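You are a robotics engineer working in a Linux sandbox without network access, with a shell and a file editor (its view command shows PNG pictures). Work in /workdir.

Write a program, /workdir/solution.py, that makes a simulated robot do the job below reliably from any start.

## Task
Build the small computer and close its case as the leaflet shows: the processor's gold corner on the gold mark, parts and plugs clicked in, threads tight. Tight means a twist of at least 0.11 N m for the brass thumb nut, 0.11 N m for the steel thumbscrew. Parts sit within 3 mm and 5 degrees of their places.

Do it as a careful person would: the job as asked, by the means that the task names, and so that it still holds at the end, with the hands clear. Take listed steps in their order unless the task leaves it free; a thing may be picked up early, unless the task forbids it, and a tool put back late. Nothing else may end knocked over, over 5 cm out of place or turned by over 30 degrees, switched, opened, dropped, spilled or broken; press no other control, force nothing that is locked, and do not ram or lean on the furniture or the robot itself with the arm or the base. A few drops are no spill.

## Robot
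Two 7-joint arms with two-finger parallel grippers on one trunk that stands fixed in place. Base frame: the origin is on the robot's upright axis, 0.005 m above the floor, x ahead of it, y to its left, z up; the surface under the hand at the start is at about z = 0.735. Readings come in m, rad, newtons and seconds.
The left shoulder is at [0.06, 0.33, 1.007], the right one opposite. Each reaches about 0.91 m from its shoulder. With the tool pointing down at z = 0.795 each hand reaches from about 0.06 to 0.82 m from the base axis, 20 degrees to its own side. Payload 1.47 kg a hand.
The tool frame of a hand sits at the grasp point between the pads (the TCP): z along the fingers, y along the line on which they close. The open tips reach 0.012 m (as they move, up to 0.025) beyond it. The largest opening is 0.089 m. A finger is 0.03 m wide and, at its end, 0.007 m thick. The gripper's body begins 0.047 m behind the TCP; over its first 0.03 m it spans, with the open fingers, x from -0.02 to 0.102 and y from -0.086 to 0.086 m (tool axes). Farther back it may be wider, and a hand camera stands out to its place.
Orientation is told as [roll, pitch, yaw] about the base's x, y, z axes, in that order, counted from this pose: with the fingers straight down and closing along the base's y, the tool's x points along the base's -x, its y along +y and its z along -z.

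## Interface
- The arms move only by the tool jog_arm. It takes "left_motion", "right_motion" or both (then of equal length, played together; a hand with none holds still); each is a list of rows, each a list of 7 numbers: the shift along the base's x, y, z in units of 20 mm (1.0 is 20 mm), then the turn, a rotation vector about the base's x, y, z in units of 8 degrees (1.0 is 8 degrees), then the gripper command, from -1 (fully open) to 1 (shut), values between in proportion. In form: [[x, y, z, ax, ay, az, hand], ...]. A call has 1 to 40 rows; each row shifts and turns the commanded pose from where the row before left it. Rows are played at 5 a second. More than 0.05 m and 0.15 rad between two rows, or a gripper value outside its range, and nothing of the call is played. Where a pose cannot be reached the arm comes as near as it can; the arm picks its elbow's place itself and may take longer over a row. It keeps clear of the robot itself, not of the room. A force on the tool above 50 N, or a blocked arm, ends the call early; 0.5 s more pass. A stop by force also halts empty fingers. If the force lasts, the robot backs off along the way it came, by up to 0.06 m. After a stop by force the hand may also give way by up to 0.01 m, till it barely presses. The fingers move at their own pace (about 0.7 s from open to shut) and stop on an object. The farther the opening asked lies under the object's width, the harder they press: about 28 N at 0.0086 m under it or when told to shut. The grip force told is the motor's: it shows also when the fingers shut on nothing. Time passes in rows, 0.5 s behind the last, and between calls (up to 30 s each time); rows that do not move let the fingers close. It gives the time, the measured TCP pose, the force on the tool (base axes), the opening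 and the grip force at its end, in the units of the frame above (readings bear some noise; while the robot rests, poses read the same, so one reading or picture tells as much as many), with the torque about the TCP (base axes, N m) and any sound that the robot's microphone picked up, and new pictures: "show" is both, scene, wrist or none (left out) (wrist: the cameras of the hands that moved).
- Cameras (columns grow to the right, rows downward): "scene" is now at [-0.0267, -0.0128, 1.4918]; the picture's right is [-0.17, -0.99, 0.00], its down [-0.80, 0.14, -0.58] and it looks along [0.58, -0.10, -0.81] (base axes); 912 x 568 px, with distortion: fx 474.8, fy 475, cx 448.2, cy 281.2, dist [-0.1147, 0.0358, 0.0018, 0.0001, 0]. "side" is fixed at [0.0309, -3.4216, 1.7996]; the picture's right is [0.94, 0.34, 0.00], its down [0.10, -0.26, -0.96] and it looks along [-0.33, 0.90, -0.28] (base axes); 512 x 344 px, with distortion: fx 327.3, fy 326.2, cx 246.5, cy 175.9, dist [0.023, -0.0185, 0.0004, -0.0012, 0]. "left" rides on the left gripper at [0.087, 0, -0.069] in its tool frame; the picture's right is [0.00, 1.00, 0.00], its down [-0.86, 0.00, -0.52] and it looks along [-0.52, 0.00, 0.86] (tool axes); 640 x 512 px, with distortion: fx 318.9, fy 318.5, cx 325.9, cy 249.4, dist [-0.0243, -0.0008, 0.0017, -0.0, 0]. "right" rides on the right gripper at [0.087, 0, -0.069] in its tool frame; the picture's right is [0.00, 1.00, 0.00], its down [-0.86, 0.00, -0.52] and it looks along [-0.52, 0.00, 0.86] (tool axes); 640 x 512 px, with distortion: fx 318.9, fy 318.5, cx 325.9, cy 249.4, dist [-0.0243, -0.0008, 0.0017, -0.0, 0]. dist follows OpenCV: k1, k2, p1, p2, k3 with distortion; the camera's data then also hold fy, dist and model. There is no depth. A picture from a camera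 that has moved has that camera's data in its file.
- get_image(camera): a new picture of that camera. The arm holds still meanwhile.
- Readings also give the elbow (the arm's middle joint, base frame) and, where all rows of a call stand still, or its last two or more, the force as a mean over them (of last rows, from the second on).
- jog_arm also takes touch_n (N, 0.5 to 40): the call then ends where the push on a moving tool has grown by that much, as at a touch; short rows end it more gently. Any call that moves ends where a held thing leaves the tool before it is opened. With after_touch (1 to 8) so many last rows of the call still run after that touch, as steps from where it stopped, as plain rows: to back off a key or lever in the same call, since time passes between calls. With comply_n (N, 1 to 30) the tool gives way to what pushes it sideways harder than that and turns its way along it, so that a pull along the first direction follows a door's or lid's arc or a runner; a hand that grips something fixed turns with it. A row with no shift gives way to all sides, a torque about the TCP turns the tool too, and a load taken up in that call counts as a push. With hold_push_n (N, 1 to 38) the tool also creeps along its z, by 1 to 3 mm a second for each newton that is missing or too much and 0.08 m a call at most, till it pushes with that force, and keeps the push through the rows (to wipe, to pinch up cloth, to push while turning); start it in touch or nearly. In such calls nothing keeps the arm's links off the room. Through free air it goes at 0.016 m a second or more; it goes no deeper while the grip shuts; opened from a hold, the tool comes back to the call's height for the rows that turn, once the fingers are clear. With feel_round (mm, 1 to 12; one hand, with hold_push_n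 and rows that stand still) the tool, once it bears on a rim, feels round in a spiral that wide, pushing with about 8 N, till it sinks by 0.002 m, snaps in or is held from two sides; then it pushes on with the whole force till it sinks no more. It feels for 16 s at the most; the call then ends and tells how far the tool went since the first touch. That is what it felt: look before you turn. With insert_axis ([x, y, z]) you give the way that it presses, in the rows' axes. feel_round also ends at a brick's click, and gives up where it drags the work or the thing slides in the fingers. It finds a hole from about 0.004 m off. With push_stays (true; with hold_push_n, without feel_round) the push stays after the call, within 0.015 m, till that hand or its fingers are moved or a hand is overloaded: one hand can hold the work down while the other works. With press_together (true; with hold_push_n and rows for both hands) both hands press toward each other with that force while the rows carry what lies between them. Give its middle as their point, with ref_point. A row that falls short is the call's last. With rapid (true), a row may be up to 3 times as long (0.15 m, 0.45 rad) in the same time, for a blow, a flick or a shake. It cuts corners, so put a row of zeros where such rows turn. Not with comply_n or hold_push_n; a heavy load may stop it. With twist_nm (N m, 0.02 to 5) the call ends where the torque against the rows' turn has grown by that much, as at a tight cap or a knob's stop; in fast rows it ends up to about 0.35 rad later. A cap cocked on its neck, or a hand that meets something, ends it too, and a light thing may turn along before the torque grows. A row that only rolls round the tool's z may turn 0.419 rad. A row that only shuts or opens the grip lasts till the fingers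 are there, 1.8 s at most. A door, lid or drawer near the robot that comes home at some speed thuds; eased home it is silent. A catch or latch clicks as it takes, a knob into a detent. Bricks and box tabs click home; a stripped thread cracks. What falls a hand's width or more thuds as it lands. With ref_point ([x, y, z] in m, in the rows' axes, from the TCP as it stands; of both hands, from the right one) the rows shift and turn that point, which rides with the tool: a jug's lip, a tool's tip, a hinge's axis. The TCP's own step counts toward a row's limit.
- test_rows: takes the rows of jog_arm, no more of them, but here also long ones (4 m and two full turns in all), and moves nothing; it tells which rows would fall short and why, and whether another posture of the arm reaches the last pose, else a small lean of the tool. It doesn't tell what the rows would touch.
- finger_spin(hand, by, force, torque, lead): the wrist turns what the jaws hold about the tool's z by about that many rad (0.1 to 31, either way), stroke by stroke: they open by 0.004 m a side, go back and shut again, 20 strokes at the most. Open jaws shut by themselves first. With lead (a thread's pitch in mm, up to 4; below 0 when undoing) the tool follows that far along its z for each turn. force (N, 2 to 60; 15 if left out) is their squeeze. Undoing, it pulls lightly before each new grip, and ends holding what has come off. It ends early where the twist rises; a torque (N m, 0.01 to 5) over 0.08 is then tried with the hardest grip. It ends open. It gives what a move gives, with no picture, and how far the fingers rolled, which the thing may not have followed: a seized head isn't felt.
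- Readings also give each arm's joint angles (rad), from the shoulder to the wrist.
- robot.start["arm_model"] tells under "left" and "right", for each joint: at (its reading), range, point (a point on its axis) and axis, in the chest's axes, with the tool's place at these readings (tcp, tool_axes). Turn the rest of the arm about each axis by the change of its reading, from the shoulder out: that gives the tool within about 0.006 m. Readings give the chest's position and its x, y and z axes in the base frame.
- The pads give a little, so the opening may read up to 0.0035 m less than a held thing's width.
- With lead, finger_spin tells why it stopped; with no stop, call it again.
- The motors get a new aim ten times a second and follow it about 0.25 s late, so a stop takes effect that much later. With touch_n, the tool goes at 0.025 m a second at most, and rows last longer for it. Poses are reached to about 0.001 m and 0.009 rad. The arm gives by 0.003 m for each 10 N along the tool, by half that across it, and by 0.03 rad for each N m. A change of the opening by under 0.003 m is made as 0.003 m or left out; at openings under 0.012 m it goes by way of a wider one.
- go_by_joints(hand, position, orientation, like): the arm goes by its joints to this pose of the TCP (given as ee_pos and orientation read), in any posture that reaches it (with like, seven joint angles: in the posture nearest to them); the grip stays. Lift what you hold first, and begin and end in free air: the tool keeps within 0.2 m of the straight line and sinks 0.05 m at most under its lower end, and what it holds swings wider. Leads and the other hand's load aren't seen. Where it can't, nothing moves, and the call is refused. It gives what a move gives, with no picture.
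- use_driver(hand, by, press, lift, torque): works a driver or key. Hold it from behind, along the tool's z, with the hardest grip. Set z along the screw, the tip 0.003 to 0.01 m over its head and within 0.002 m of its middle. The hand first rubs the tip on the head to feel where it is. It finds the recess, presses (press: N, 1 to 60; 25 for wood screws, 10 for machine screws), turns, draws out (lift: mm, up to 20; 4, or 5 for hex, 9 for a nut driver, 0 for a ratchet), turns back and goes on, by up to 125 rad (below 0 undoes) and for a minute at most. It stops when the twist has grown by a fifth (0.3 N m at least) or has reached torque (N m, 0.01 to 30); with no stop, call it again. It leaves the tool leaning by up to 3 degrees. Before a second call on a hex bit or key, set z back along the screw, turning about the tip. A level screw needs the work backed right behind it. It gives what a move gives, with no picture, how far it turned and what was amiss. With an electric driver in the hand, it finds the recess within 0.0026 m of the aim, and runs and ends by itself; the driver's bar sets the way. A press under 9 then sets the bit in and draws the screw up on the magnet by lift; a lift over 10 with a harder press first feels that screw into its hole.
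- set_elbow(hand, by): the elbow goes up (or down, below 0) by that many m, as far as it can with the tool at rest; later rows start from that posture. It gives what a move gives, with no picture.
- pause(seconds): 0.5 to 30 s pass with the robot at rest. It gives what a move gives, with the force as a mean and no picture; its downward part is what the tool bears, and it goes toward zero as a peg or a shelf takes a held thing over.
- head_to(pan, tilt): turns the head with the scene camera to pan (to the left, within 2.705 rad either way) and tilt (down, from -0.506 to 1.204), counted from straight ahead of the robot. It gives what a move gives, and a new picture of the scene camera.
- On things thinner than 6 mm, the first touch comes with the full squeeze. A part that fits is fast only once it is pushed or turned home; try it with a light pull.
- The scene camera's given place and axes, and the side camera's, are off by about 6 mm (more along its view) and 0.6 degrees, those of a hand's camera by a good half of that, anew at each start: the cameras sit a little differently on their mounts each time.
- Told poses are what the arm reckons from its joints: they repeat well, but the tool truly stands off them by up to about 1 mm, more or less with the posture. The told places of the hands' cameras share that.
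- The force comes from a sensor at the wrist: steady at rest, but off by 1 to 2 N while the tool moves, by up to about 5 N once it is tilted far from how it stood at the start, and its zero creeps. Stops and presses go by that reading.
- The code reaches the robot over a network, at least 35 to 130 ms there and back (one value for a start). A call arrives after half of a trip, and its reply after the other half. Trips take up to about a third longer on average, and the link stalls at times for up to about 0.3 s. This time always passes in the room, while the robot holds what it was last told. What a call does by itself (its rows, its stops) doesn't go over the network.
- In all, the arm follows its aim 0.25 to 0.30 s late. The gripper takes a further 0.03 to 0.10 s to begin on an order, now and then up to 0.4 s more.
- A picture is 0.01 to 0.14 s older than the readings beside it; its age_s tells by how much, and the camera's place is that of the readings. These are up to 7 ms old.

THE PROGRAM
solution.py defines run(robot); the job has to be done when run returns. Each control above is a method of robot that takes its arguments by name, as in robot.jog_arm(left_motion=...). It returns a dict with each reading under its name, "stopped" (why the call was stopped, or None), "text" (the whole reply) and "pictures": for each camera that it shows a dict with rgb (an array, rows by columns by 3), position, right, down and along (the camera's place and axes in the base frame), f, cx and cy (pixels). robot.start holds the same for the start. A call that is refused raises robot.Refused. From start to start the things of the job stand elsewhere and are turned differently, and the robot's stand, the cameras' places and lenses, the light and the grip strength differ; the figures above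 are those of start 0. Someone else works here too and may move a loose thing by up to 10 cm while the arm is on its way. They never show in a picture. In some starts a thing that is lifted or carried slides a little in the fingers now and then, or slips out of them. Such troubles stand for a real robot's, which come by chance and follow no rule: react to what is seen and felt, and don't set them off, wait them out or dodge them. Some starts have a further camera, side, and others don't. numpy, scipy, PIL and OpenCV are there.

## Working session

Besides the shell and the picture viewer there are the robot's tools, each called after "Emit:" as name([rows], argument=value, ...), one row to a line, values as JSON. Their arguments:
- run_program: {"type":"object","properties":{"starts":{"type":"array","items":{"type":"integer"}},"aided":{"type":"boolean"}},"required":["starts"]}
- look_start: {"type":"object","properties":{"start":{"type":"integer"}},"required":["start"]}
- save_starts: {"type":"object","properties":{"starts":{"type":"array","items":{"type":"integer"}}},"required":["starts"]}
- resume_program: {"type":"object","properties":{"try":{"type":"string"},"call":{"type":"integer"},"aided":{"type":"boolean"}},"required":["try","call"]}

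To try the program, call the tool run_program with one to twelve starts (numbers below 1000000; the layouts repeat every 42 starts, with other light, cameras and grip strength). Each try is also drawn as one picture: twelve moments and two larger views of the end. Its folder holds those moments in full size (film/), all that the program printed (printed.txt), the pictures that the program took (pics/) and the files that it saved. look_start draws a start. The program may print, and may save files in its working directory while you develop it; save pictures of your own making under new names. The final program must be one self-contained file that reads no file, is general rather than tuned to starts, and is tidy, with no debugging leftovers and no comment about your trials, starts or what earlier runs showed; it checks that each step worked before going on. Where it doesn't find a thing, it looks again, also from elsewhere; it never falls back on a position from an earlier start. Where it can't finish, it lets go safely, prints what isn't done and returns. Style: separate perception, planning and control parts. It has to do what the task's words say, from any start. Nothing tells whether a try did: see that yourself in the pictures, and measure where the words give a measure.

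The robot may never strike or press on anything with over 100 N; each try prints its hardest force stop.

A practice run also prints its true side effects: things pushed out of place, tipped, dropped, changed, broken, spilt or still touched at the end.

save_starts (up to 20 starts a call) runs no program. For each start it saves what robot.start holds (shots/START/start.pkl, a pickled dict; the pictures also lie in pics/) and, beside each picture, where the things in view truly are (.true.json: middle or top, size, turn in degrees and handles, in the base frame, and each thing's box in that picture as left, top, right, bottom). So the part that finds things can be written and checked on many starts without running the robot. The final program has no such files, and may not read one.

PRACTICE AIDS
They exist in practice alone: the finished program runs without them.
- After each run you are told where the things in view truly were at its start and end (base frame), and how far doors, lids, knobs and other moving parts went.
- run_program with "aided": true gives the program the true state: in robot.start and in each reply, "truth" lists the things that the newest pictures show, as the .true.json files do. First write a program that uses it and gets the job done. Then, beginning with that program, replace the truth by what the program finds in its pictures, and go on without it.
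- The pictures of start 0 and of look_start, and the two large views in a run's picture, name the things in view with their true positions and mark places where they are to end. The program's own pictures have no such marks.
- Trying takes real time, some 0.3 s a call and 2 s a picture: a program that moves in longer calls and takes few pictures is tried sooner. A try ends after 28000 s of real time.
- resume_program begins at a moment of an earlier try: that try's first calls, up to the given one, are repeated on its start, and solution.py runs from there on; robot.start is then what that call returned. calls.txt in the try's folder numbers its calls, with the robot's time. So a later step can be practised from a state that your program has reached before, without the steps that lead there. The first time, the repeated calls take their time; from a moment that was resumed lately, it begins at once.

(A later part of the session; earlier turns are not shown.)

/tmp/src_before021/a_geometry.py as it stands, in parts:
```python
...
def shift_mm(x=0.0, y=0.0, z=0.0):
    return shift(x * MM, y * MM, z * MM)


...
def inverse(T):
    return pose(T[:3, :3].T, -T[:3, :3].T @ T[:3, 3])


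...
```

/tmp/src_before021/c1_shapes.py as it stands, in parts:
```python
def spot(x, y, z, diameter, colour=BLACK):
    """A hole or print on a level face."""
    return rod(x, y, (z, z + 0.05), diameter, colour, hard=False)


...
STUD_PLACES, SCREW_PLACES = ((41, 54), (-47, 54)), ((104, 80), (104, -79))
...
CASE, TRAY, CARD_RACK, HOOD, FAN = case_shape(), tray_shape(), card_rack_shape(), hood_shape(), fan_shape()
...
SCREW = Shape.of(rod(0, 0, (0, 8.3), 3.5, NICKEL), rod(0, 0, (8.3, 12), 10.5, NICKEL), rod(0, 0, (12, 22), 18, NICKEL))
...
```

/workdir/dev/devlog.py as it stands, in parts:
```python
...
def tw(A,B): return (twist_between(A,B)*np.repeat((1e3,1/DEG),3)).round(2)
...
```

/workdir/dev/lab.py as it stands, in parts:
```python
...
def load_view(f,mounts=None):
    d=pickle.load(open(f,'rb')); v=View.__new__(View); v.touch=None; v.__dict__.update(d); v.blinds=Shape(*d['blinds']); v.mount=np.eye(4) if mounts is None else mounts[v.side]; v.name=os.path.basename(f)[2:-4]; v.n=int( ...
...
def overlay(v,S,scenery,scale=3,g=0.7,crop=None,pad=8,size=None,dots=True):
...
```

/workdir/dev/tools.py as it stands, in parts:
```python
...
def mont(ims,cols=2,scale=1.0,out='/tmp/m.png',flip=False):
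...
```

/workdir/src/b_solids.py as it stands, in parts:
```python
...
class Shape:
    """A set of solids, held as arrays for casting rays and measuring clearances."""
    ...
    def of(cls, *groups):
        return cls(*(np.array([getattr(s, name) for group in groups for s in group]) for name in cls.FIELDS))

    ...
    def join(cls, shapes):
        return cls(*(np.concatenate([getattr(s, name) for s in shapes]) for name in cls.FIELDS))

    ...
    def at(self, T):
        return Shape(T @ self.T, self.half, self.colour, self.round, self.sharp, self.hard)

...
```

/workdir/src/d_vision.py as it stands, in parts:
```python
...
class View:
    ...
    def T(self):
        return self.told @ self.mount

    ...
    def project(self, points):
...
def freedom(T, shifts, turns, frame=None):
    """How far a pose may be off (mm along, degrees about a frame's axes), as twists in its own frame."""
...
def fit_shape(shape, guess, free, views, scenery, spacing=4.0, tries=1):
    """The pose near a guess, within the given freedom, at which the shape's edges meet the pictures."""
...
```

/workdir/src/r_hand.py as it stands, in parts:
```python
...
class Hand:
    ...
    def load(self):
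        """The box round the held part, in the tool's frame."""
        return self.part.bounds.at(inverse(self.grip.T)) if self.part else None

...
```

View /tmp/m.png

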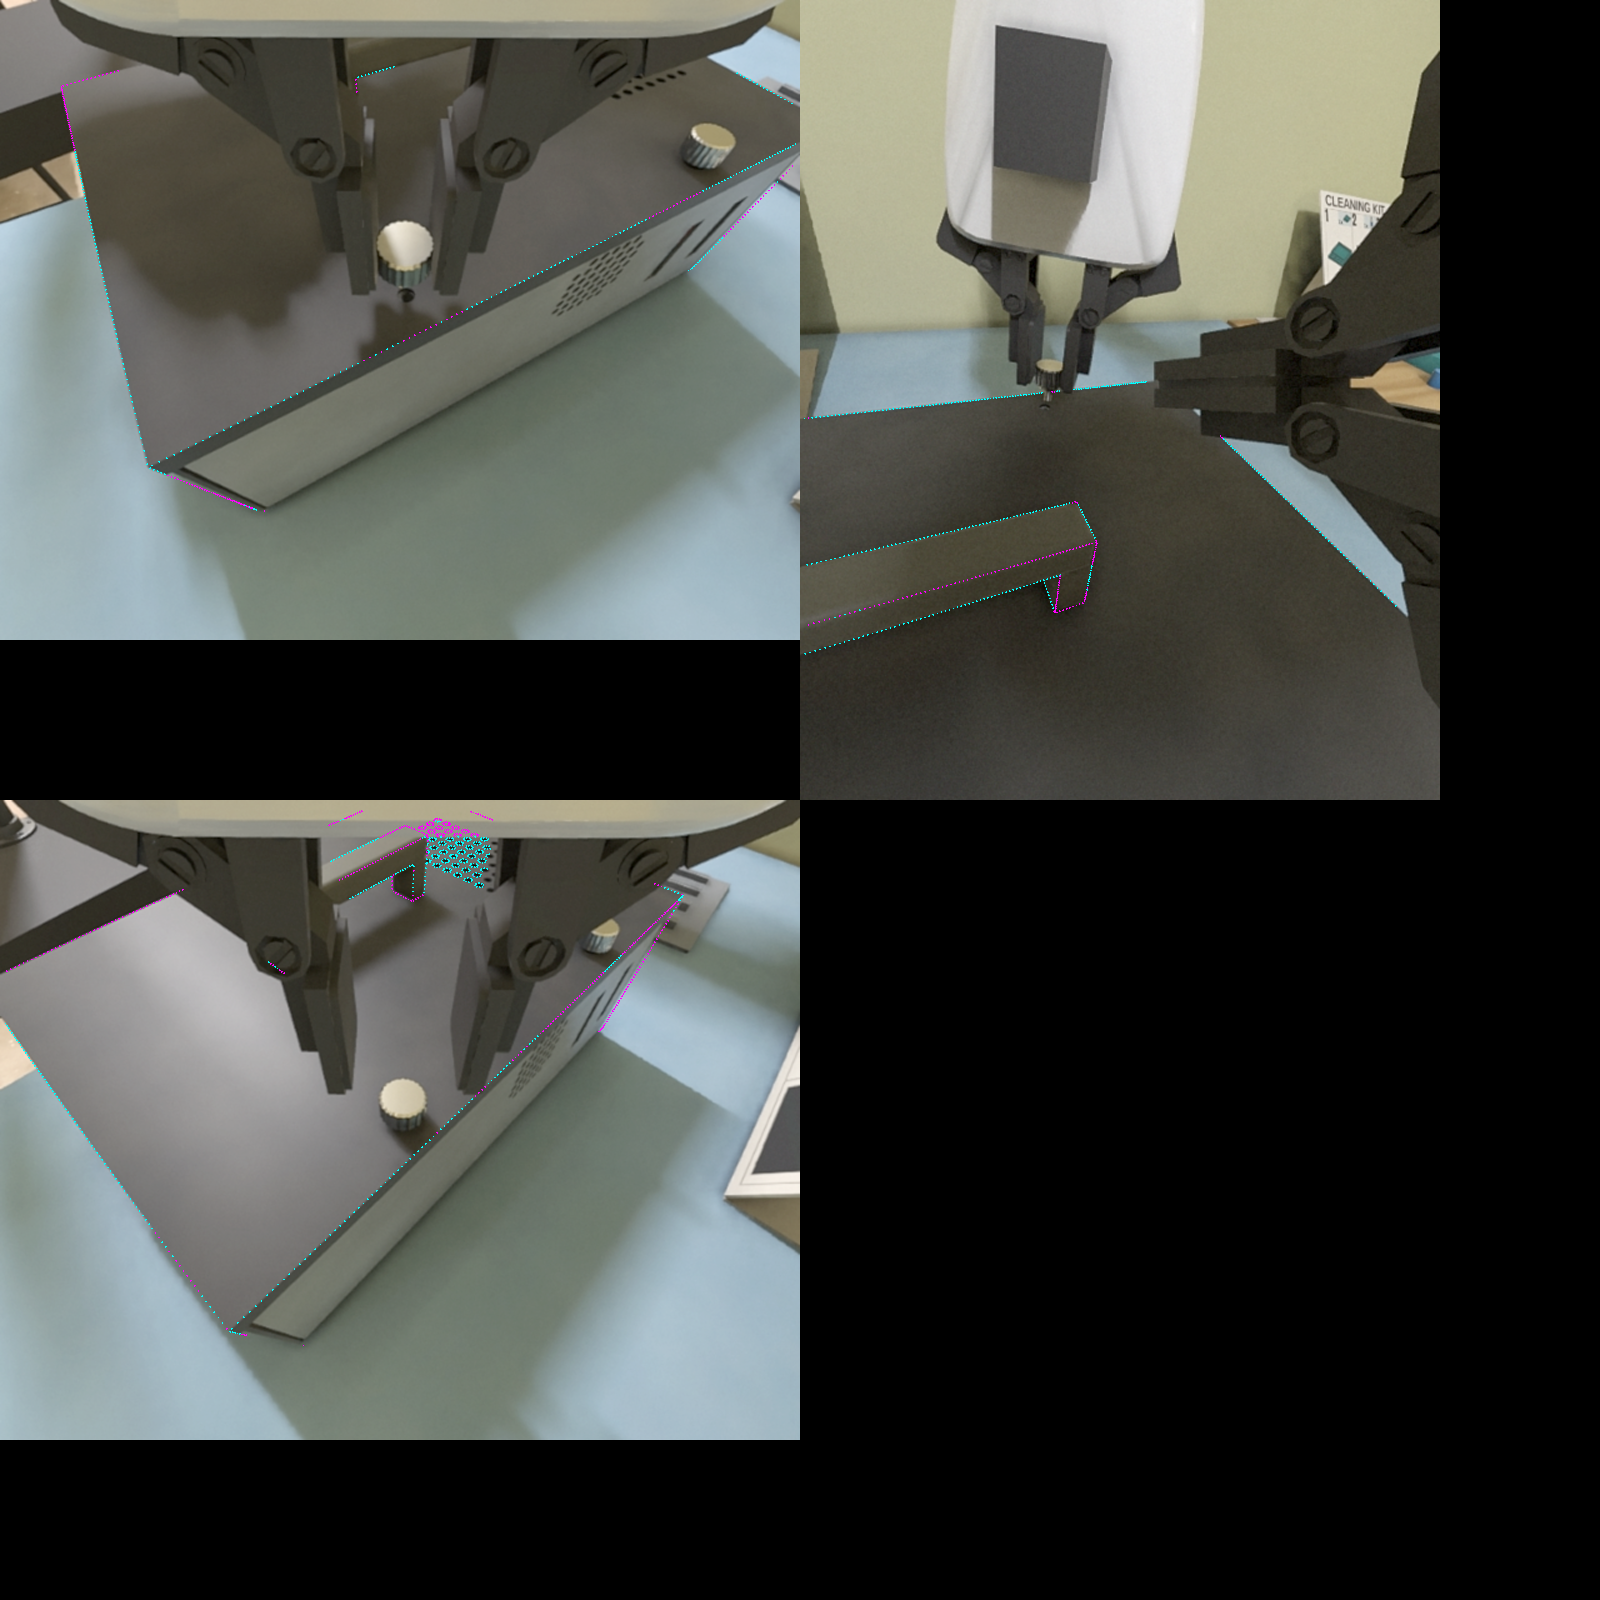

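```bash
cd /workdir; export OMP_NUM_THREADS=1; cat > /tmp/a.py <<'E'
exec(open('/workdir/dev/lab.py').read()); exec(open('/workdir/dev/fake.py').read()); import re
log=lambda *a:None
ims=[]
for D in sorted(glob.glob('runs/022_*')+glob.glob('runs/018_*')):
    L=open(D+'/log.txt').read().split('\n'); done=set(); n=0
    for i,l in enumerate(L):
        m=re.match(r' +#(\d+)',l)
        if m: n=int(m[1])
        if l.startswith('  over seat'): last=n+2
        if l.startswith('  FELT') and 'screw' in l and l[7:11] not in done:
            done.add(l[7:11]); d=pickle.load(open(glob.glob(f'{D}/f_{last:03d}_*')[0],'rb')); case=d['things'][0]
            x,y=SCREW_PLACES['right' in l]; T=case@shift_mm(x,y,123.3); out=[]
            st=next(k for k in L[i:] if k.startswith('  started')); res=next((k for k in L[i:] if k.startswith('  RESULT')),'[')
            for k,VT in d['views'][:2]:
                v=load_view(glob.glob(f'{D}/v_{k:03d}_*')[0]); v.blinds=v.blinds.at(VT@inverse(v.told@pickle.load(open(D+'/cal.pkl','rb'))[0][v.side])); v.told=VT
                if v.width<0.005: continue
                sc=Shape.join([HOOD[:1].at(case@shift_mm(0,.5,5)),SCREW.at(d['T'])]); H=Shape.of(spot(0,0,0,6.2))
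                f=fit_shape(H,T,freedom(T,(1.5,1.5,0),0),[v],sc,1.5,3); out+=['%.2f %d'%(f.support,f.count),tw(T,f.T)[:2]]
                c=v.project(T[:3,3]).astype(int); ims.append(overlay(v,H.at(f.T),sc,crop=(c[0]-18,c[1]-18,c[0]+18,c[1]+18),size=180,g=0.5))
            print(D[5:],l[7:11],*out,'felt',l.split('[')[1][:13],'started',st.split('[')[1][:15],'res',res.split('[')[1][:13])
mont(ims,8,1)
E
python3 /tmp/a.py
```

```text
018_start22 left 0.26 14 [-1.68 -0.59] felt -1.66 -0.23   started  -2.25  -0.47   res -0.64 -0.16  
018_start22 righ 0.85 54 [-1.12  1.61] felt  0.16 -1.28   started  -0.62  -2.07   res  1.95 -2.54 -
018_start24 left 0.77 51 [-2.03 -1.55] felt  1.35  0.3    started   1.1   -0.35   res  4.95  0.   -
018_start24 righ 0.33 44 [ 1.06 -2.15] felt  1.91 -0.2    started   3.05  -0.4    res  1.71 -0.54 -
018_start25 left 0.42 52 [ 0.2  -2.68] felt -0.57 -1.15   started  -0.15  -1.77   res  0.94 -1.06 -
018_start25 righ 0.34 42 [ 2.29 -1.35] felt 0.14 0.12 6.1 started  -1.84   0.57   res -0.89  2.16 -
018_start27 left 0.79 60 [-1.72 -2.17] felt  0.28  1.6    started  -0.76   0.12   res  5.49  2.34 -
018_start27 righ 0.32 58 [ 0.08 -0.6 ] felt -1.63  2.16   started  -1.27   1.77   res -1.5   2.07 -
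018_start28 left 0.58 58 [-1.83 -1.57] felt -0.68 -1.44   started  -0.17  -1.49   res  0.46 -1.31 -
018_start28 righ 0.85 54 [-1.35  2.16] felt -1.32 -1.99   started  -2.86  -3.53   res -1.22 -2.22 -
018_start30 left 0.78 54 [-1.97 -1.5 ] felt -0.34  0.     started  -0.06  -0.68   res -5.68 -0.25 -
018_start30 righ 0.31 48 [ 1.94 -1.55] felt -0.25 -0.22   started  -0.07  -0.23   res -3.84  5.09 -
018_start31 left 0.59 58 [-2.03 -1.77] felt  0.88 -1.22   started  -0.08  -2.9    res  1.25 -2.   -
018_start31 righ 0.00 0 [0. 0.] felt  0.69  3.74   started   1.31   1.17   res -1.3   3.71 -
022_start42 left 0.67 48 [-1.81 -1.63] felt  0.28  0.     started   0.45  -0.52   res -0.86  0.17  
022_start42 righ 0.32 42 [ 2.57 -0.85] felt -1.08  2.12   started  -1.45   1.76   res -0.72  1.89 -
022_start43 left 0.79 56 [-1.99 -1.64] felt  0.28  1.38   started   0.35   1.26   res  3.47  1.62 -
022_start43 righ 0.34 50 [-3.12 -1.05] felt -0.19 -2.9    started  -0.95  -3.7    res -1.64 -2.23 -
022_start44 left 0.08 22 [ 1.54 -0.44] felt -0.99 -2.06   started  -0.84  -0.74   res -1.25 -2.9  -
022_start44 righ 0.00 0 [0. 0.] felt  0.38  0.11   started   0.15   0.23   res  0.28  0.79 -
022_start46 left 0.74 10 [-1.26 -1.42] felt -0.27  1.03   started  -1.08   1.3    res -0.34  0.48  
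022_start46 righ 0.11 12 [-0.07  0.18] felt -5.18  0.81   started  -4.58   1.95   res -2.7   1.41 -
022_start47 left 0.00 0 [0. 0.] felt -0.63  0.27   started  -1.73   0.38   res -0.99  0.37 -
022_start47 righ 0.16 40 [-0.45 -0.31] felt  4.76 -1.39   started   5.23  -1.73   res  3.47 -3.99 -
022_start48 left 0.61 44 [-1.93 -1.52] felt  1.53  0.94   started   1.14   0.27   res  3.94 -0.17 -
022_start48 righ 0.00 0 [0. 0.] felt -1.03  3.67   started   0.69   3.34   res -0.36  2.45 -
022_start49 left 0.79 48 [-1.9  -1.44] felt -1.64 -0.27   started  -0.53  -0.69   res -4.87 -0.01 -
022_start49 righ 0.00 0 [0. 0.] felt -2.59  0.77   started  -4.47   0.83   res -2.99  1.85 -
022_start50 left 0.00 0 [0. 0.] felt -0.57  0.39   started  -0.49  -0.18   res -0.6  -0.69  
022_start50 righ 0.57 40 [-1.86  1.4 ] felt  2.43 -0.16   started   2.57   0.73   res -0.57 -0.16 -
022_start52 left 0.64 56 [-1.86 -1.65] felt  1.23  0.53   started   1.1    0.54   res  5.44  0.39 -
022_start52 righ 0.00 0 [0. 0.] felt -0.42  2.35   started  -0.43   2.4    res -1.71  1.51 -
022_start53 left 0.00 0 [0. 0.] felt -0.1   0.71   started  -1.37   0.22   res -0.91 -0.43  
022_start53 righ 0.00 0 [0. 0.] felt -0.71  2.53   started  -0.83   3.06   res  0.03  2.16 -
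```

View /tmp/m.png

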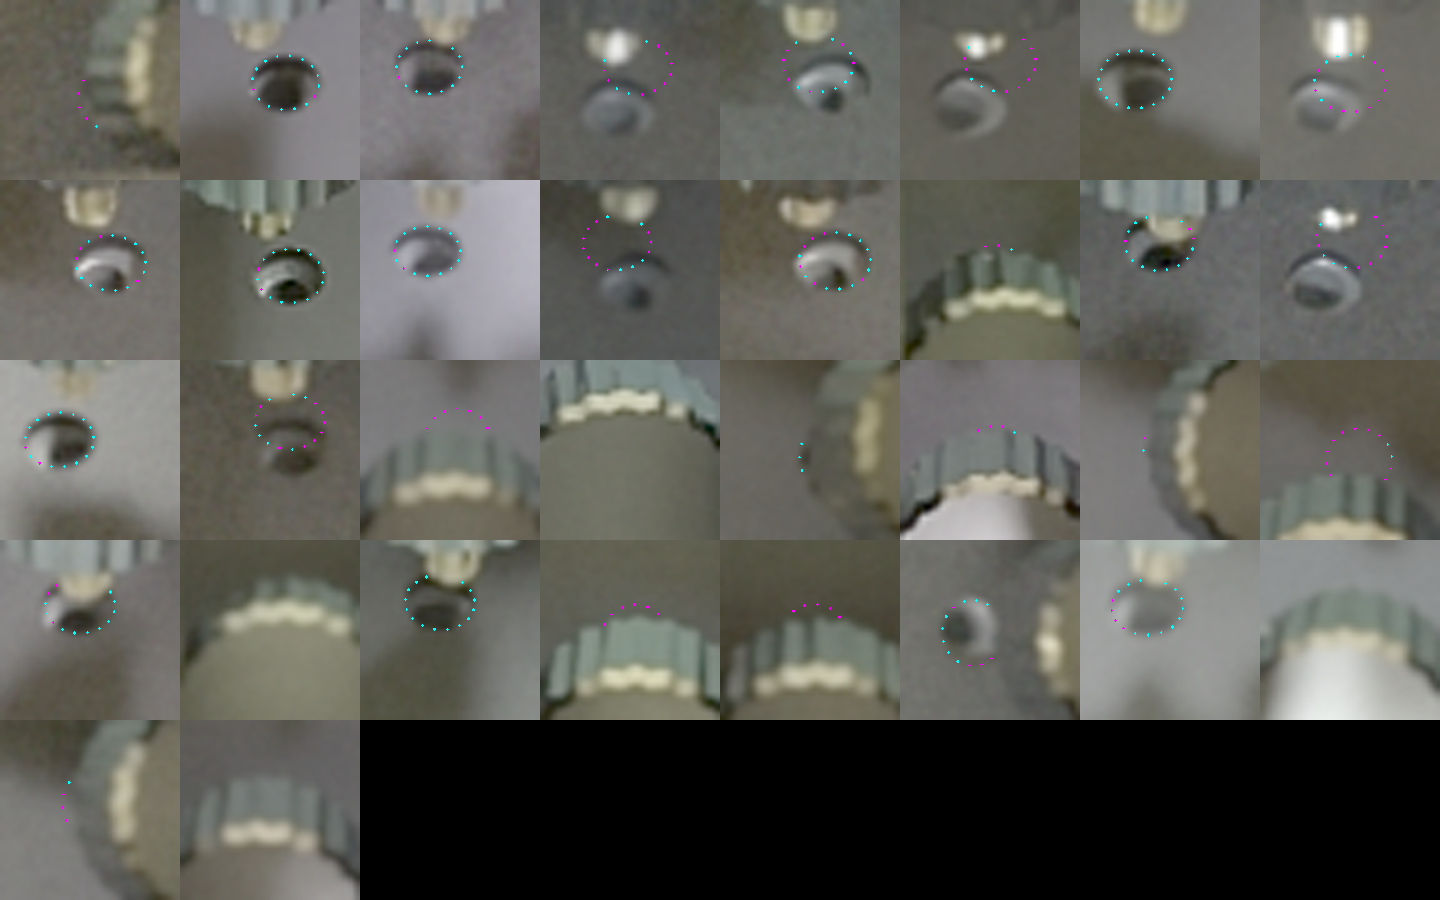

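```bash
cd /workdir && ls src dev && cat src/c1_shapes.py
```

```text
dev:
C0.pkl
anch.py
ba.py
base0.py
case2.py
clicks.py
collect1.py
collect2.py
devlog.py
dry.sh
ev.py
exp.py
exp_ref.py
fake.py
felt.py
fits.py
full.py
keep.sh
l.sh
lab.py
m_case.txt
m_case2.txt
map.py
meas.py
q.sh
ref.pkl
refan.py
refs.py
rep.py
show.sh
sum.py
sum_survey.py
t_chain.py
t_drag.py
t_dry.py
t_fan.py
t_grips.py
t_plug.py
t_rests.py
t_room.py
t_spots.py
t_survey.py
tools.py
tr.py
tune.py
tune_parts.out
tune_parts.py
views.py
x_stiff.py

src:
a_geometry.py
b_solids.py
c0_gripper.py
c1_shapes.py
c2_parts.py
d_vision.py
e_detect.py
ee_trace.py
f_scene.py
k_kinematics.py
m_paths.py
n_grasps.py
r_hand.py
s_skills.py
t_job.py
def spot(x, y, z, diameter, colour=BLACK):
    """A hole or print on a level face."""
    return rod(x, y, (z, z + 0.05), diameter, colour, hard=False)


def case_shape():
    """The open case with its board: x toward the rear wall, y to the left, z up from the bench."""
    frame = (box(235, (-171.4, 172.4), (0, 5), DARK, sharp=False) + box((115, 116.5), (-169, 170), (5, 122), GREY)
             + box((-113, -111), (-168.3, 169.5), (5, 28), GREY) + box((-111, 115), (167.5, 169.5), (5, 28), GREY)
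             + box((-111, 115), (-168.3, -166.3), (5, 28), GREY) + box((-10, 115), (-162.8, -82.2), (5, 45.3), STEEL)
             + well(span(98.3, 26), span(28, 61), (46, 74), 1.8, BLACK))
    for x, y in SCREW_PLACES:
        frame += box((96, 115), span(y, 16), (111, 122), GREY) + spot(x, y, 122, 4.6)
    for x, y in BAY_PLACES:
        frame += well(span(x, 8.6), span(y, 71.6), (5, 48), 1.7, ZINC)
    for x in (53.3, -21.2):
        frame += box(span(x, 12), (-81.5, -68.5), (5, 25.4), BLACK, sharp=False)
    for y in (146.5, 106.5):
        frame += box((106, 115), span(y, 15), (16, 24), GREY)
    board = box((-102, 110), (-61, 164.8), (14.4, BOARD_TOP), BOARD_GREEN) + box(span(-3, 48), span(54, 48), (16, 21.7), WHITE)
    for k, side in itertools.product(range(4), (-1, 1)):
        board += moved(shift_mm(-3, 54) @ turn(Z * k * np.pi / 2), box((20.6, 23.8), span(side * 16.5, 7), (21.7, 24.9), WHITE))
    for x, y in STUD_PLACES:
        board += rod(x, y, (16, 28), 9, STEEL) + rod(x, y, (28, 40.6), 4, STEEL)
    for x in np.linspace(-28, 26, 7):
        board += rod(x, 94, (16, 23.4), 6.1, STEEL)
    for y in (2, -22):
        board += box(span(-3, 138.4), span(y, 6.5), (16, 22), BLACK)
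        board += box(span(-70, 8), span(y, 6.4), (22, 33.3), WHITE) + box(span(64, 8), span(y, 6.4), (22, 33.3), WHITE)
    for y, top in (((50, 68), 42.5), ((28, 44), 33.4), ((6, 22), 44.3), ((-32, -2), 29.3)):
        board += box((86, 115), y, (16, top), STEEL)
    board += (well(span(-60, 32.8), span(130, 32.8), (16, 20.3), 1.9, BLACK) + box(span(-60, 22), span(130, 22), (16, 17), STEEL)
              + well(span(-85.8, 3.8), span(77, 20.8), (16, 23.7), 1.6, BLACK)
              + well(span(22, 50.8), span(-49, 9.8), (16, 23.4), 1.7, WHITE) + well(span(-60, 14.6), span(-50, 5.4), (16, 23), 1.5, RED)
              + well(span(60, 36.4), span(151, 3), (16, 24.3), 2.2, WHITE) + well(span(60, 22.4), span(111, 3), (16, 24.3), 2.2, WHITE))
    return Shape.of(frame, board)


def tray_shape():
    """The tray, from the middle of the processor's stand; its block has holes for nuts and screws."""
    return Shape.of(box(44, (-277, 33), (0, 4), GREY), box(30, (-272, -97), (4, TRAY_TOP), GREY), box(29, 29, (4, 16), GREY),
                    well(span(0, 4), span(-57, 21), (4, 13.5), 2.8, GREY),
                    *(spot(0, y, TRAY_TOP, 9) for y in NUT_HOLES), *(spot(0, y, TRAY_TOP, 4.2) for y in SCREW_HOLES))


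def card_rack_shape():
    solids = box(152, (-92, 86), (0, 4), GREY)
    for y in (63, 25):
        solids += box(100, span(y, 8), (4, 9), GREY, sharp=False)
    for y in (-14, -60):
        solids += box((-54, 48), span(y, 8), (4, 13), GREY, sharp=False) + box((-54, -45), span(y, 8), (4, 25), GREY, sharp=False)
    return Shape.of(solids)


def card_shape(colour, port_colour, tab):
    return Shape.of(box((-51.5, 50.6), 1.6, (8.5, 64.3), colour), box(span(-2, tab), 1.6, (0, 8.5), BRASS, sharp=False),
                    box((50.6, 51.6), (-16, 2), (8, 76), STEEL), box((32.6, 50.6), (-13.8, -0.8), (16, 56), port_colour),
                    box(span(-13.5, 16.2), (-2.3, -0.8), span(38, 16), BLACK))


def fan_shape():
    """The case fan, upright, with the struts of its hub toward +x."""
    face = spot(0, 0, 12.5, 56.6, (40, 65, 100)) + rod(0, 0, (12.5, 12.6), 25.2, WHITE, hard=False)
    for x, y in itertools.product((-25, 25), repeat=2):
        face += spot(x, y, 12.5, 4.1, DARK)
    struts = box(57, 3.4, (12.5, 12.6), WHITE, hard=False) + box(3.4, 57, (12.5, 12.6), WHITE, hard=False)
    return Shape.of(box(25, 60, (0, 60), WHITE), moved(shift_mm(z=30) @ turn(Y * np.pi / 2), face + struts),
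                    moved(shift_mm(z=30) @ turn(Y * -np.pi / 2), face))


def hood_shape():
    vents = [spot(x, y, 118.3, 5.3) for x in np.linspace(-64, 44, 13) for y in np.linspace(88, 142, 7)]
    handle = (70, 68, 62)
    return Shape.of(box(236, 346, (0, 118.3), DARK), box(span(-10, 17.4), 109, (140, 151.5), handle),
                    *(box(span(-10, 17.4), span(y, 11), (118.3, 140), handle) for y in (-49, 49)), *vents)


STUD_PLACES, SCREW_PLACES = ((41, 54), (-47, 54)), ((104, 80), (104, -79))
BAY_PLACES = ((-32.2, -123), (-62.2, -123), (-92.2, -123))
BOARD_TOP, TRAY_TOP, NUT_HOLES, SCREW_HOLES = 16, 17, (-117, -162), (-207, -252)

CASE, TRAY, CARD_RACK, HOOD, FAN = case_shape(), tray_shape(), card_rack_shape(), hood_shape(), fan_shape()
CASE_BULK = Shape.of(box(235, 345, (0, 50), GREY), box((83, 117), 340, (0, 122), GREY), box((-40, 83), (-165, -50), (0, 85), GREY))
BENCH = Shape.of(box((0, 710), (-1247, 0), (-30, 0), BENCH_BLUE))
WALLS = Shape.of(box(4000, (22, 500), (-700, 1500), WHITE), box((720, 1200), 4000, (-700, 1500), WHITE))
TRUNK = Shape.of(box((-100, 200), 940, (700, 745), DARK), box((-160, 0), 150, (700, 1560), DARK))
LEAFLET = Shape.of(moved(turn(Y * 30 * DEG), box((0, 2), 420, (0, 297), WHITE)),
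                   *(box((x, 150), 420, (0, 1.7 * x), GREY, sharp=False) for x in (25, 60, 100)))
FLOOR = Shape.of(box(9000, 9000, (-20, 0), (150, 140, 115), sharp=False))
DISK_RACK = Shape.of(box(116, 90, (0, 4), GREY), *(well(span(x, 8), span(0, 71.2), (4, 29.4), 2.7, GREY) for x in (-40, 0, 40)))
PROCESSOR = Shape.of(box(40, 40, (0, 1.9), CARD_GREEN), box(37, 37, (1.9, 4.8), (185, 182, 185)))
COOLER = Shape.of(box(58, 57, (3, 25.5), ZINC), box(58, 58, (25.5, 39.8), BLACK), box(36, 36, (0, 3), ORANGE, sharp=False),
                  box(106, 16, (1.5, 3.2), STEEL), spot(44, 0, 3.2, 5), spot(-44, 0, 3.2, 5), spot(0, 0, 39.8, 22, DARK))
HEAT_SINK = Shape.of(box(32, 32, (0, 4), COPPER), *(box(32, span(y, 1.4), (4, 19.7), COPPER) for y in np.linspace(-15.3, 15.3, 8)))
NUT = Shape.of(rod(0, 0, (0, 38.6), 8, BRASS), rod(0, 0, (38.6, 48.8), 18, BRASS))
SCREW = Shape.of(rod(0, 0, (0, 8.3), 3.5, NICKEL), rod(0, 0, (8.3, 12), 10.5, NICKEL), rod(0, 0, (12, 22), 18, NICKEL))
CELL = Shape.of(moved(shift_mm(z=10) @ turn(Y * np.pi / 2), rod(0, 0, 3.2, 20, STEEL)))
MEMORY = Shape.of(box(133, 1.4, (0, 31.5), BOARD_GREEN), box(124, 6.8, (8, 34), BLUE))
SOUND_CARD, NETWORK_CARD = card_shape((140, 35, 35), BLACK, 21), card_shape(CARD_GREEN, STEEL, 35)
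DISK = Shape.of(box(7, 70, (0, 100), DARK), box(7.1, 60, (27, 95.5), (175, 172, 165), hard=False))
POWER_PLUG = Shape.of(box(50, 9.2, (0, 7.2), BLACK), box(52, 10.6, (7.2, 29.3), DARK), rod(0, 0, (29.3, 37), 6.8, DARK))
DATA_PLUG = Shape.of(box(14, 4.9, (0, 7.2), BLACK), box(15.7, 7.6, (7.2, 29.3), RED), rod(0, 0, (29.3, 34.5), 6, RED))
```

```bash
cd /workdir && cat src/c2_parts.py
```

```text
@dataclass(eq=False)
class Grip:
    """A pose of the tool in a part's frame, the part's width between the pads, and the side that the tool slants in from."""
    T: np.ndarray
    width: float
    cost: float = 0.0
    slant: tuple = (0, 0, 0)

    def backed(self, distance):
        return shift(*distance * unit(self.slant - self.T[:3, 2])) @ self.T


@dataclass(eq=False)
class Thing:
    name: str
    shape: Shape
    tilts: tuple = ((0, 0),)     # for each face that it can lie on: the degrees by which it is tipped about x, then y
    twins: tuple = (np.eye(4),)  # the turns that leave it looking the same
    T: np.ndarray = None

    def __post_init__(self):
        self.bounds = self.shape.bounds()
        self.middle, self.size = self.bounds.centre[0], self.bounds.radius[0]
        self.rests = [self.tipped(*tilt) for tilt in self.tilts]
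        self.misses = []  # the poses at which the fingers did not get hold of it

    @property
    def placed(self):
        return self.shape.at(self.T)

    @property
    def centre(self):
        return apply(self.T, self.middle)

    def tipped(self, about_x, about_y):
        """The pose in which it touches a level, with its middle over the origin."""
        T = turn(Y * about_y * DEG) @ turn(X * about_x * DEG) @ shift(*-self.middle)
        return shift(z=-self.shape.at(T).corners()[:, 2].min()) @ T

    def slant(self, T, poses):
        """By how much a pose is tipped against the nearest of some others."""
        return np.arccos(min(1, np.max(np.array(poses)[:, 2, :3] @ np.array(self.twins)[:, :3, :3] @ T[2, :3])))

    def leanings(self):
        """A spread of the poses that it can take only by leaning on something."""
        poses = list(self.rests)
        for T in itertools.starmap(self.tipped, itertools.product(range(0, 180, 10), range(0, 360, 10))):
            if self.slant(T, poses) > 26 * DEG:
                poses.append(T)
        return poses[len(self.rests):]


@dataclass(eq=False)
class Part(Thing):
    seat: np.ndarray = None      # where it belongs, in the case's frame
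    depth: float = 0.0           # how far above its seat it meets the rim
    drop: float = 0.0            # how far above its seat the fingers may have to let it go
    rest: float = 0.0            # how far above its seat it rests until it is clicked in or screwed down
    most: float = 42             # the hardest push that is tried for its click, in newtons
    pitch: float = 0.0           # of its thread, in mm
    grips: tuple = ()            # grips that can seat it
    spare_grips: tuple = ()      # grips that can only lift it
    presses: tuple = ()          # ways of setting the finger tips on its top
    home: tuple = None           # the name of the thing that holds it, and its pose there
    origin: tuple = None         # the home that it was taken from, and may have slipped back into
    berth: np.ndarray = None     # for a plug on its lead: where it can lie, in the case's frame
    meeting: np.ndarray = None   # for a plug: where it changes hands, in the case's frame
    detour: tuple = None         # for a plug: by how many mm its way bends, to clear the case and keep the lead slack
    astray: bool = False         # whether it has left the place where it was last seen
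    strayed: bool = False        # whether it has lain loose, so that only its markings tell its way round
    engaged: bool = False        # whether it was found to be on its thread already
    seated: bool = False

    @property
    def clicks(self):
        return self.rest > 0 and not self.pitch


def pinch(tips, along, closing, width, cost=0.0, slant=(0, 0, 0)):
    """The two grips, one for each side of the camera, that put the finger tips at a point (mm)."""
    tcp = np.array(tips) * MM - along * tip_reach(width * MM)
    return [Grip(facing(along, side * np.cross(closing, along), tcp), width * MM, cost, slant) for side in (1, -1)]


def top_pinch(tips, closing, width, slant=(0, 0, 0)):
    """Grips from straight above, and leaning ones that let the arm reach further."""
    ways = [(-Z, 0)] + [(unit(side * np.cross(closing, Z) - Z), 0.4) for side in (-0.4, 0.4)]
    return [grip for along, cost in ways for grip in pinch(tips + (8 + 3 * cost) * Z + 8 * along, along, closing, width, cost, slant)]


def turns(count, axis=Z, height=0):
    return [shift_mm(z=height) @ turn(axis * 2 * np.pi * k / count) @ shift_mm(z=-height) for k in range(count)]


def plug(name, shape, socket, berth, meeting, detour, grips, spare_grips):
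    """A plug that lies on the power supply; the places are in mm."""
    berth = shift_mm(*berth) @ turn(X * -90 * DEG)
    return Part(name, shape, ((90, 0), (-90, 0)), seat=shift_mm(*socket, 17.3), depth=9.4 * MM, rest=3.7 * MM,
                grips=grips, spare_grips=spare_grips, home=("case", berth), berth=berth,
                meeting=shift_mm(*meeting) @ turn(X * -55 * DEG), detour=detour)


FAN_TURNS = [face @ side for face in turns(2) for side in turns(4, X, 30)]
CELL_TURNS = [face @ side for face in turns(2) for side in turns(12, X, 10)]


def parts_in_order():
    """The parts in the order of the leaflet."""
    upright, overturned, on_sides = (0, 0), (180, 0), ((90, 0), (-90, 0))
    processor = Part("processor", PROCESSOR, (upright, overturned), seat=shift_mm(-2.8, 54, 21.7), depth=3.2 * MM, drop=2.4 * MM,
                     grips=[grip for z, cost in ((2, 0), (3.6, 4)) for closing in (Y, X) for grip in pinch((0, 0, z), -Z, closing, 38, cost)],
                     home=("tray", shift_mm(z=16)))
    cooler = Part("cooler", COOLER, (upright, overturned, (90, 0)), seat=shift_mm(-3, 53.8, 27), depth=12.2 * MM, twins=turns(2),
                  grips=top_pinch(24 * Z, Y, 58) + pinch((0, 0, 24), -Z, X, 58, 0.3))
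    nuts = [Part(f"{name} thumb nut", NUT, ((0, 82.7), overturned), seat=shift_mm(x, y, 29.7), depth=10.9 * MM, rest=5 * MM, pitch=0.7,
                 twins=turns(12), grips=pinch((0, 0, 39.5), -Z, Y, 18) + pinch((6.5, 0, 43), -bearing(180, 15), Y, 18, 1),
                 spare_grips=pinch((3, 0, 18), X, Y, 8) + pinch((2.5, 0, 2), bearing(0, 97.3), Y, 8, 0.3) + pinch((5, 0, 52), X, Y, 18, 0.3))
            for name, (x, y) in zip(("rear", "front"), STUD_PLACES)]
    cell = Part("clock cell", CELL, ((0, 90),), seat=shift_mm(-86, 77, 15.5), depth=8.2 * MM, rest=3.5 * MM, most=27, twins=turns(2),
                grips=pinch((0, 0, 11.5), -Z, X, 3.2) + pinch((0, 0, 15), -Z, X, 3.2, 1),
                spare_grips=pinch((1.6, 0, -2), X, Y, 20, 1), home=("tray", shift_mm(0, -57, 4)))
    sink = Part("heat sink", HEAT_SINK, (upright, overturned, (90, 0), (0, 90)), seat=shift_mm(-60, 130, 17), depth=3.3 * MM, rest=1.5 * MM,
                twins=turns(2), presses=pinch((0, 0, 19.7), -Z, X, 0),
                grips=[grip for aside in (0, 12) for way in (Y, X) for grip in pinch(8 * Z + aside * np.cross(way, Z), -Z, way, 32, aside / 6)])
    memory = [Part(f"{name} memory module", MEMORY, (*on_sides, overturned), seat=shift_mm(-2.7, y + 0.5, 15.3), depth=18.2 * MM, rest=3.7 * MM,
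                   grips=top_pinch(19 * Z, Y, 6.8), presses=pinch((0, 0, 34), -Z, X, 0) + pinch((0, 0, 34), -Z, Y, 0),
                   home=("card holder", shift_mm(0, place, 4.5)))
              for name, y, place in (("left", 2, 25), ("right", -22, 63))]
    cards = [Part(name, shape, ((90, -8.7), (-90, -0.7), (0, 90)), seat=shift_mm(62, y, 16), depth=8.3 * MM, rest=1.5 * MM,
                  grips=[grip for x, z, lean in ((-2, 48, 0), (0, 49, 14), (2, 50, 25))
                         for grip in pinch((x, 0, z), -bearing(180, lean), Y, 1.6, lean / 10)],
                  spare_grips=pinch((-30, 0, 30), X, Y, 1.6, 0.5),
                  presses=pinch((-2, 0, 64.3), -Z, X, 0), home=("card holder", shift_mm(0, place, 4.5)))
             for name, shape, y, place in (("sound card", SOUND_CARD, 111, -60), ("network card", NETWORK_CARD, 151, -14))]
    fan = Part("case fan", FAN, ((0, -90), upright), seat=shift_mm(99, 28, 50), depth=24 * MM, rest=1.5 * MM,
               grips=[grip for x, z, lean in ((-13, 45, 5), (-11, 43, 17), (-9, 42, 30))
                      for grip in pinch((x, 0, z), -bearing(180, lean), Y, 60, lean / 60)],
               spare_grips=[Grip(way @ grip.T, grip.width) for way in FAN_TURNS for grip in pinch((-2, 0, 24), -X, Y, 60)],
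               presses=pinch((-4, 0, 60), -Z, Y, 0) + pinch((-3, 0, 61), -bearing(180, 10), X, 0))
    plugs = [plug("data plug", DATA_PLUG, (-60, -50), (6.5, -159, 49.3), (-54, -115, 67), (12, 0, 1),
                  top_pinch((-10, 0, 19), Y, 8.3, -0.7 * X), pinch((0, 2.2, 0), Y, X, 15.7) + pinch((0, -0.8, 2), Y, X, 15.7, 4)),
             plug("power plug", POWER_PLUG, (22.2, -48.6), (57, -159, 50.7), (20, -115, 62), (2, 0, 7),
                  top_pinch((-4, 0, 14), Y, 10.6, -0.7 * X),
                  pinch((31, 3.3, 14.6), Y, Z, 29.3) + pinch((33, 1.8, 14.6), unit(Y + 0.14 * X), Z, 29.3, 2.5))]
    disks = [Part(f"{name} disk", DISK, ((0, 90),), seat=shift_mm(x, y, 11.8), depth=36.2 * MM, rest=1.5 * MM, twins=turns(2),
                  grips=top_pinch(78 * Z, X, 7), presses=pinch((0, 0, 100), -Z, Y, 0), home=("disk holder", shift_mm(place, 0, 5)))
             for name, (x, y), place in zip(("rear", "middle", "front"), BAY_PLACES, (-40, 0, 40))]
    hood = Part("hood", HOOD, seat=shift_mm(0, 0.5, 5), depth=118 * MM, grips=top_pinch((-10, 0, 128), X, 17.4))
    screws = [Part(f"{name} thumbscrew", SCREW, ((0, 90), (0, 59), overturned), seat=shift_mm(x, y, 115), depth=8.3 * MM, rest=3.9 * MM,
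                   pitch=0.8, twins=turns(12),
                   grips=[grip for x, z, lean, cost in ((0, 13.5, 0, 0), (0, 17.3, 0, 0.2), (0, 18.5, 0, 0.8), (6.5, 18, 26, 1), (6.5, 20.5, 26, 1.5))
                          for grip in pinch((x, 0, z), -bearing(180, lean), Y, 18, cost)],
                   spare_grips=pinch((6, 0, 0.3), X, Y, 18) + pinch((4, 0, 26), X, Y, 18) + pinch((0, 0, 7), Z, Y, 3.5)
                   + pinch((4, 0, -8.7), X, Y, 3.5) + pinch((10, 0, 20), bearing(0, 121), Y, 18))
              for name, (x, y) in zip(("left", "right"), SCREW_PLACES)]
    return [processor, cooler, *nuts, cell, sink, *memory, *cards, fan, *plugs, *disks, hood, *screws]
```

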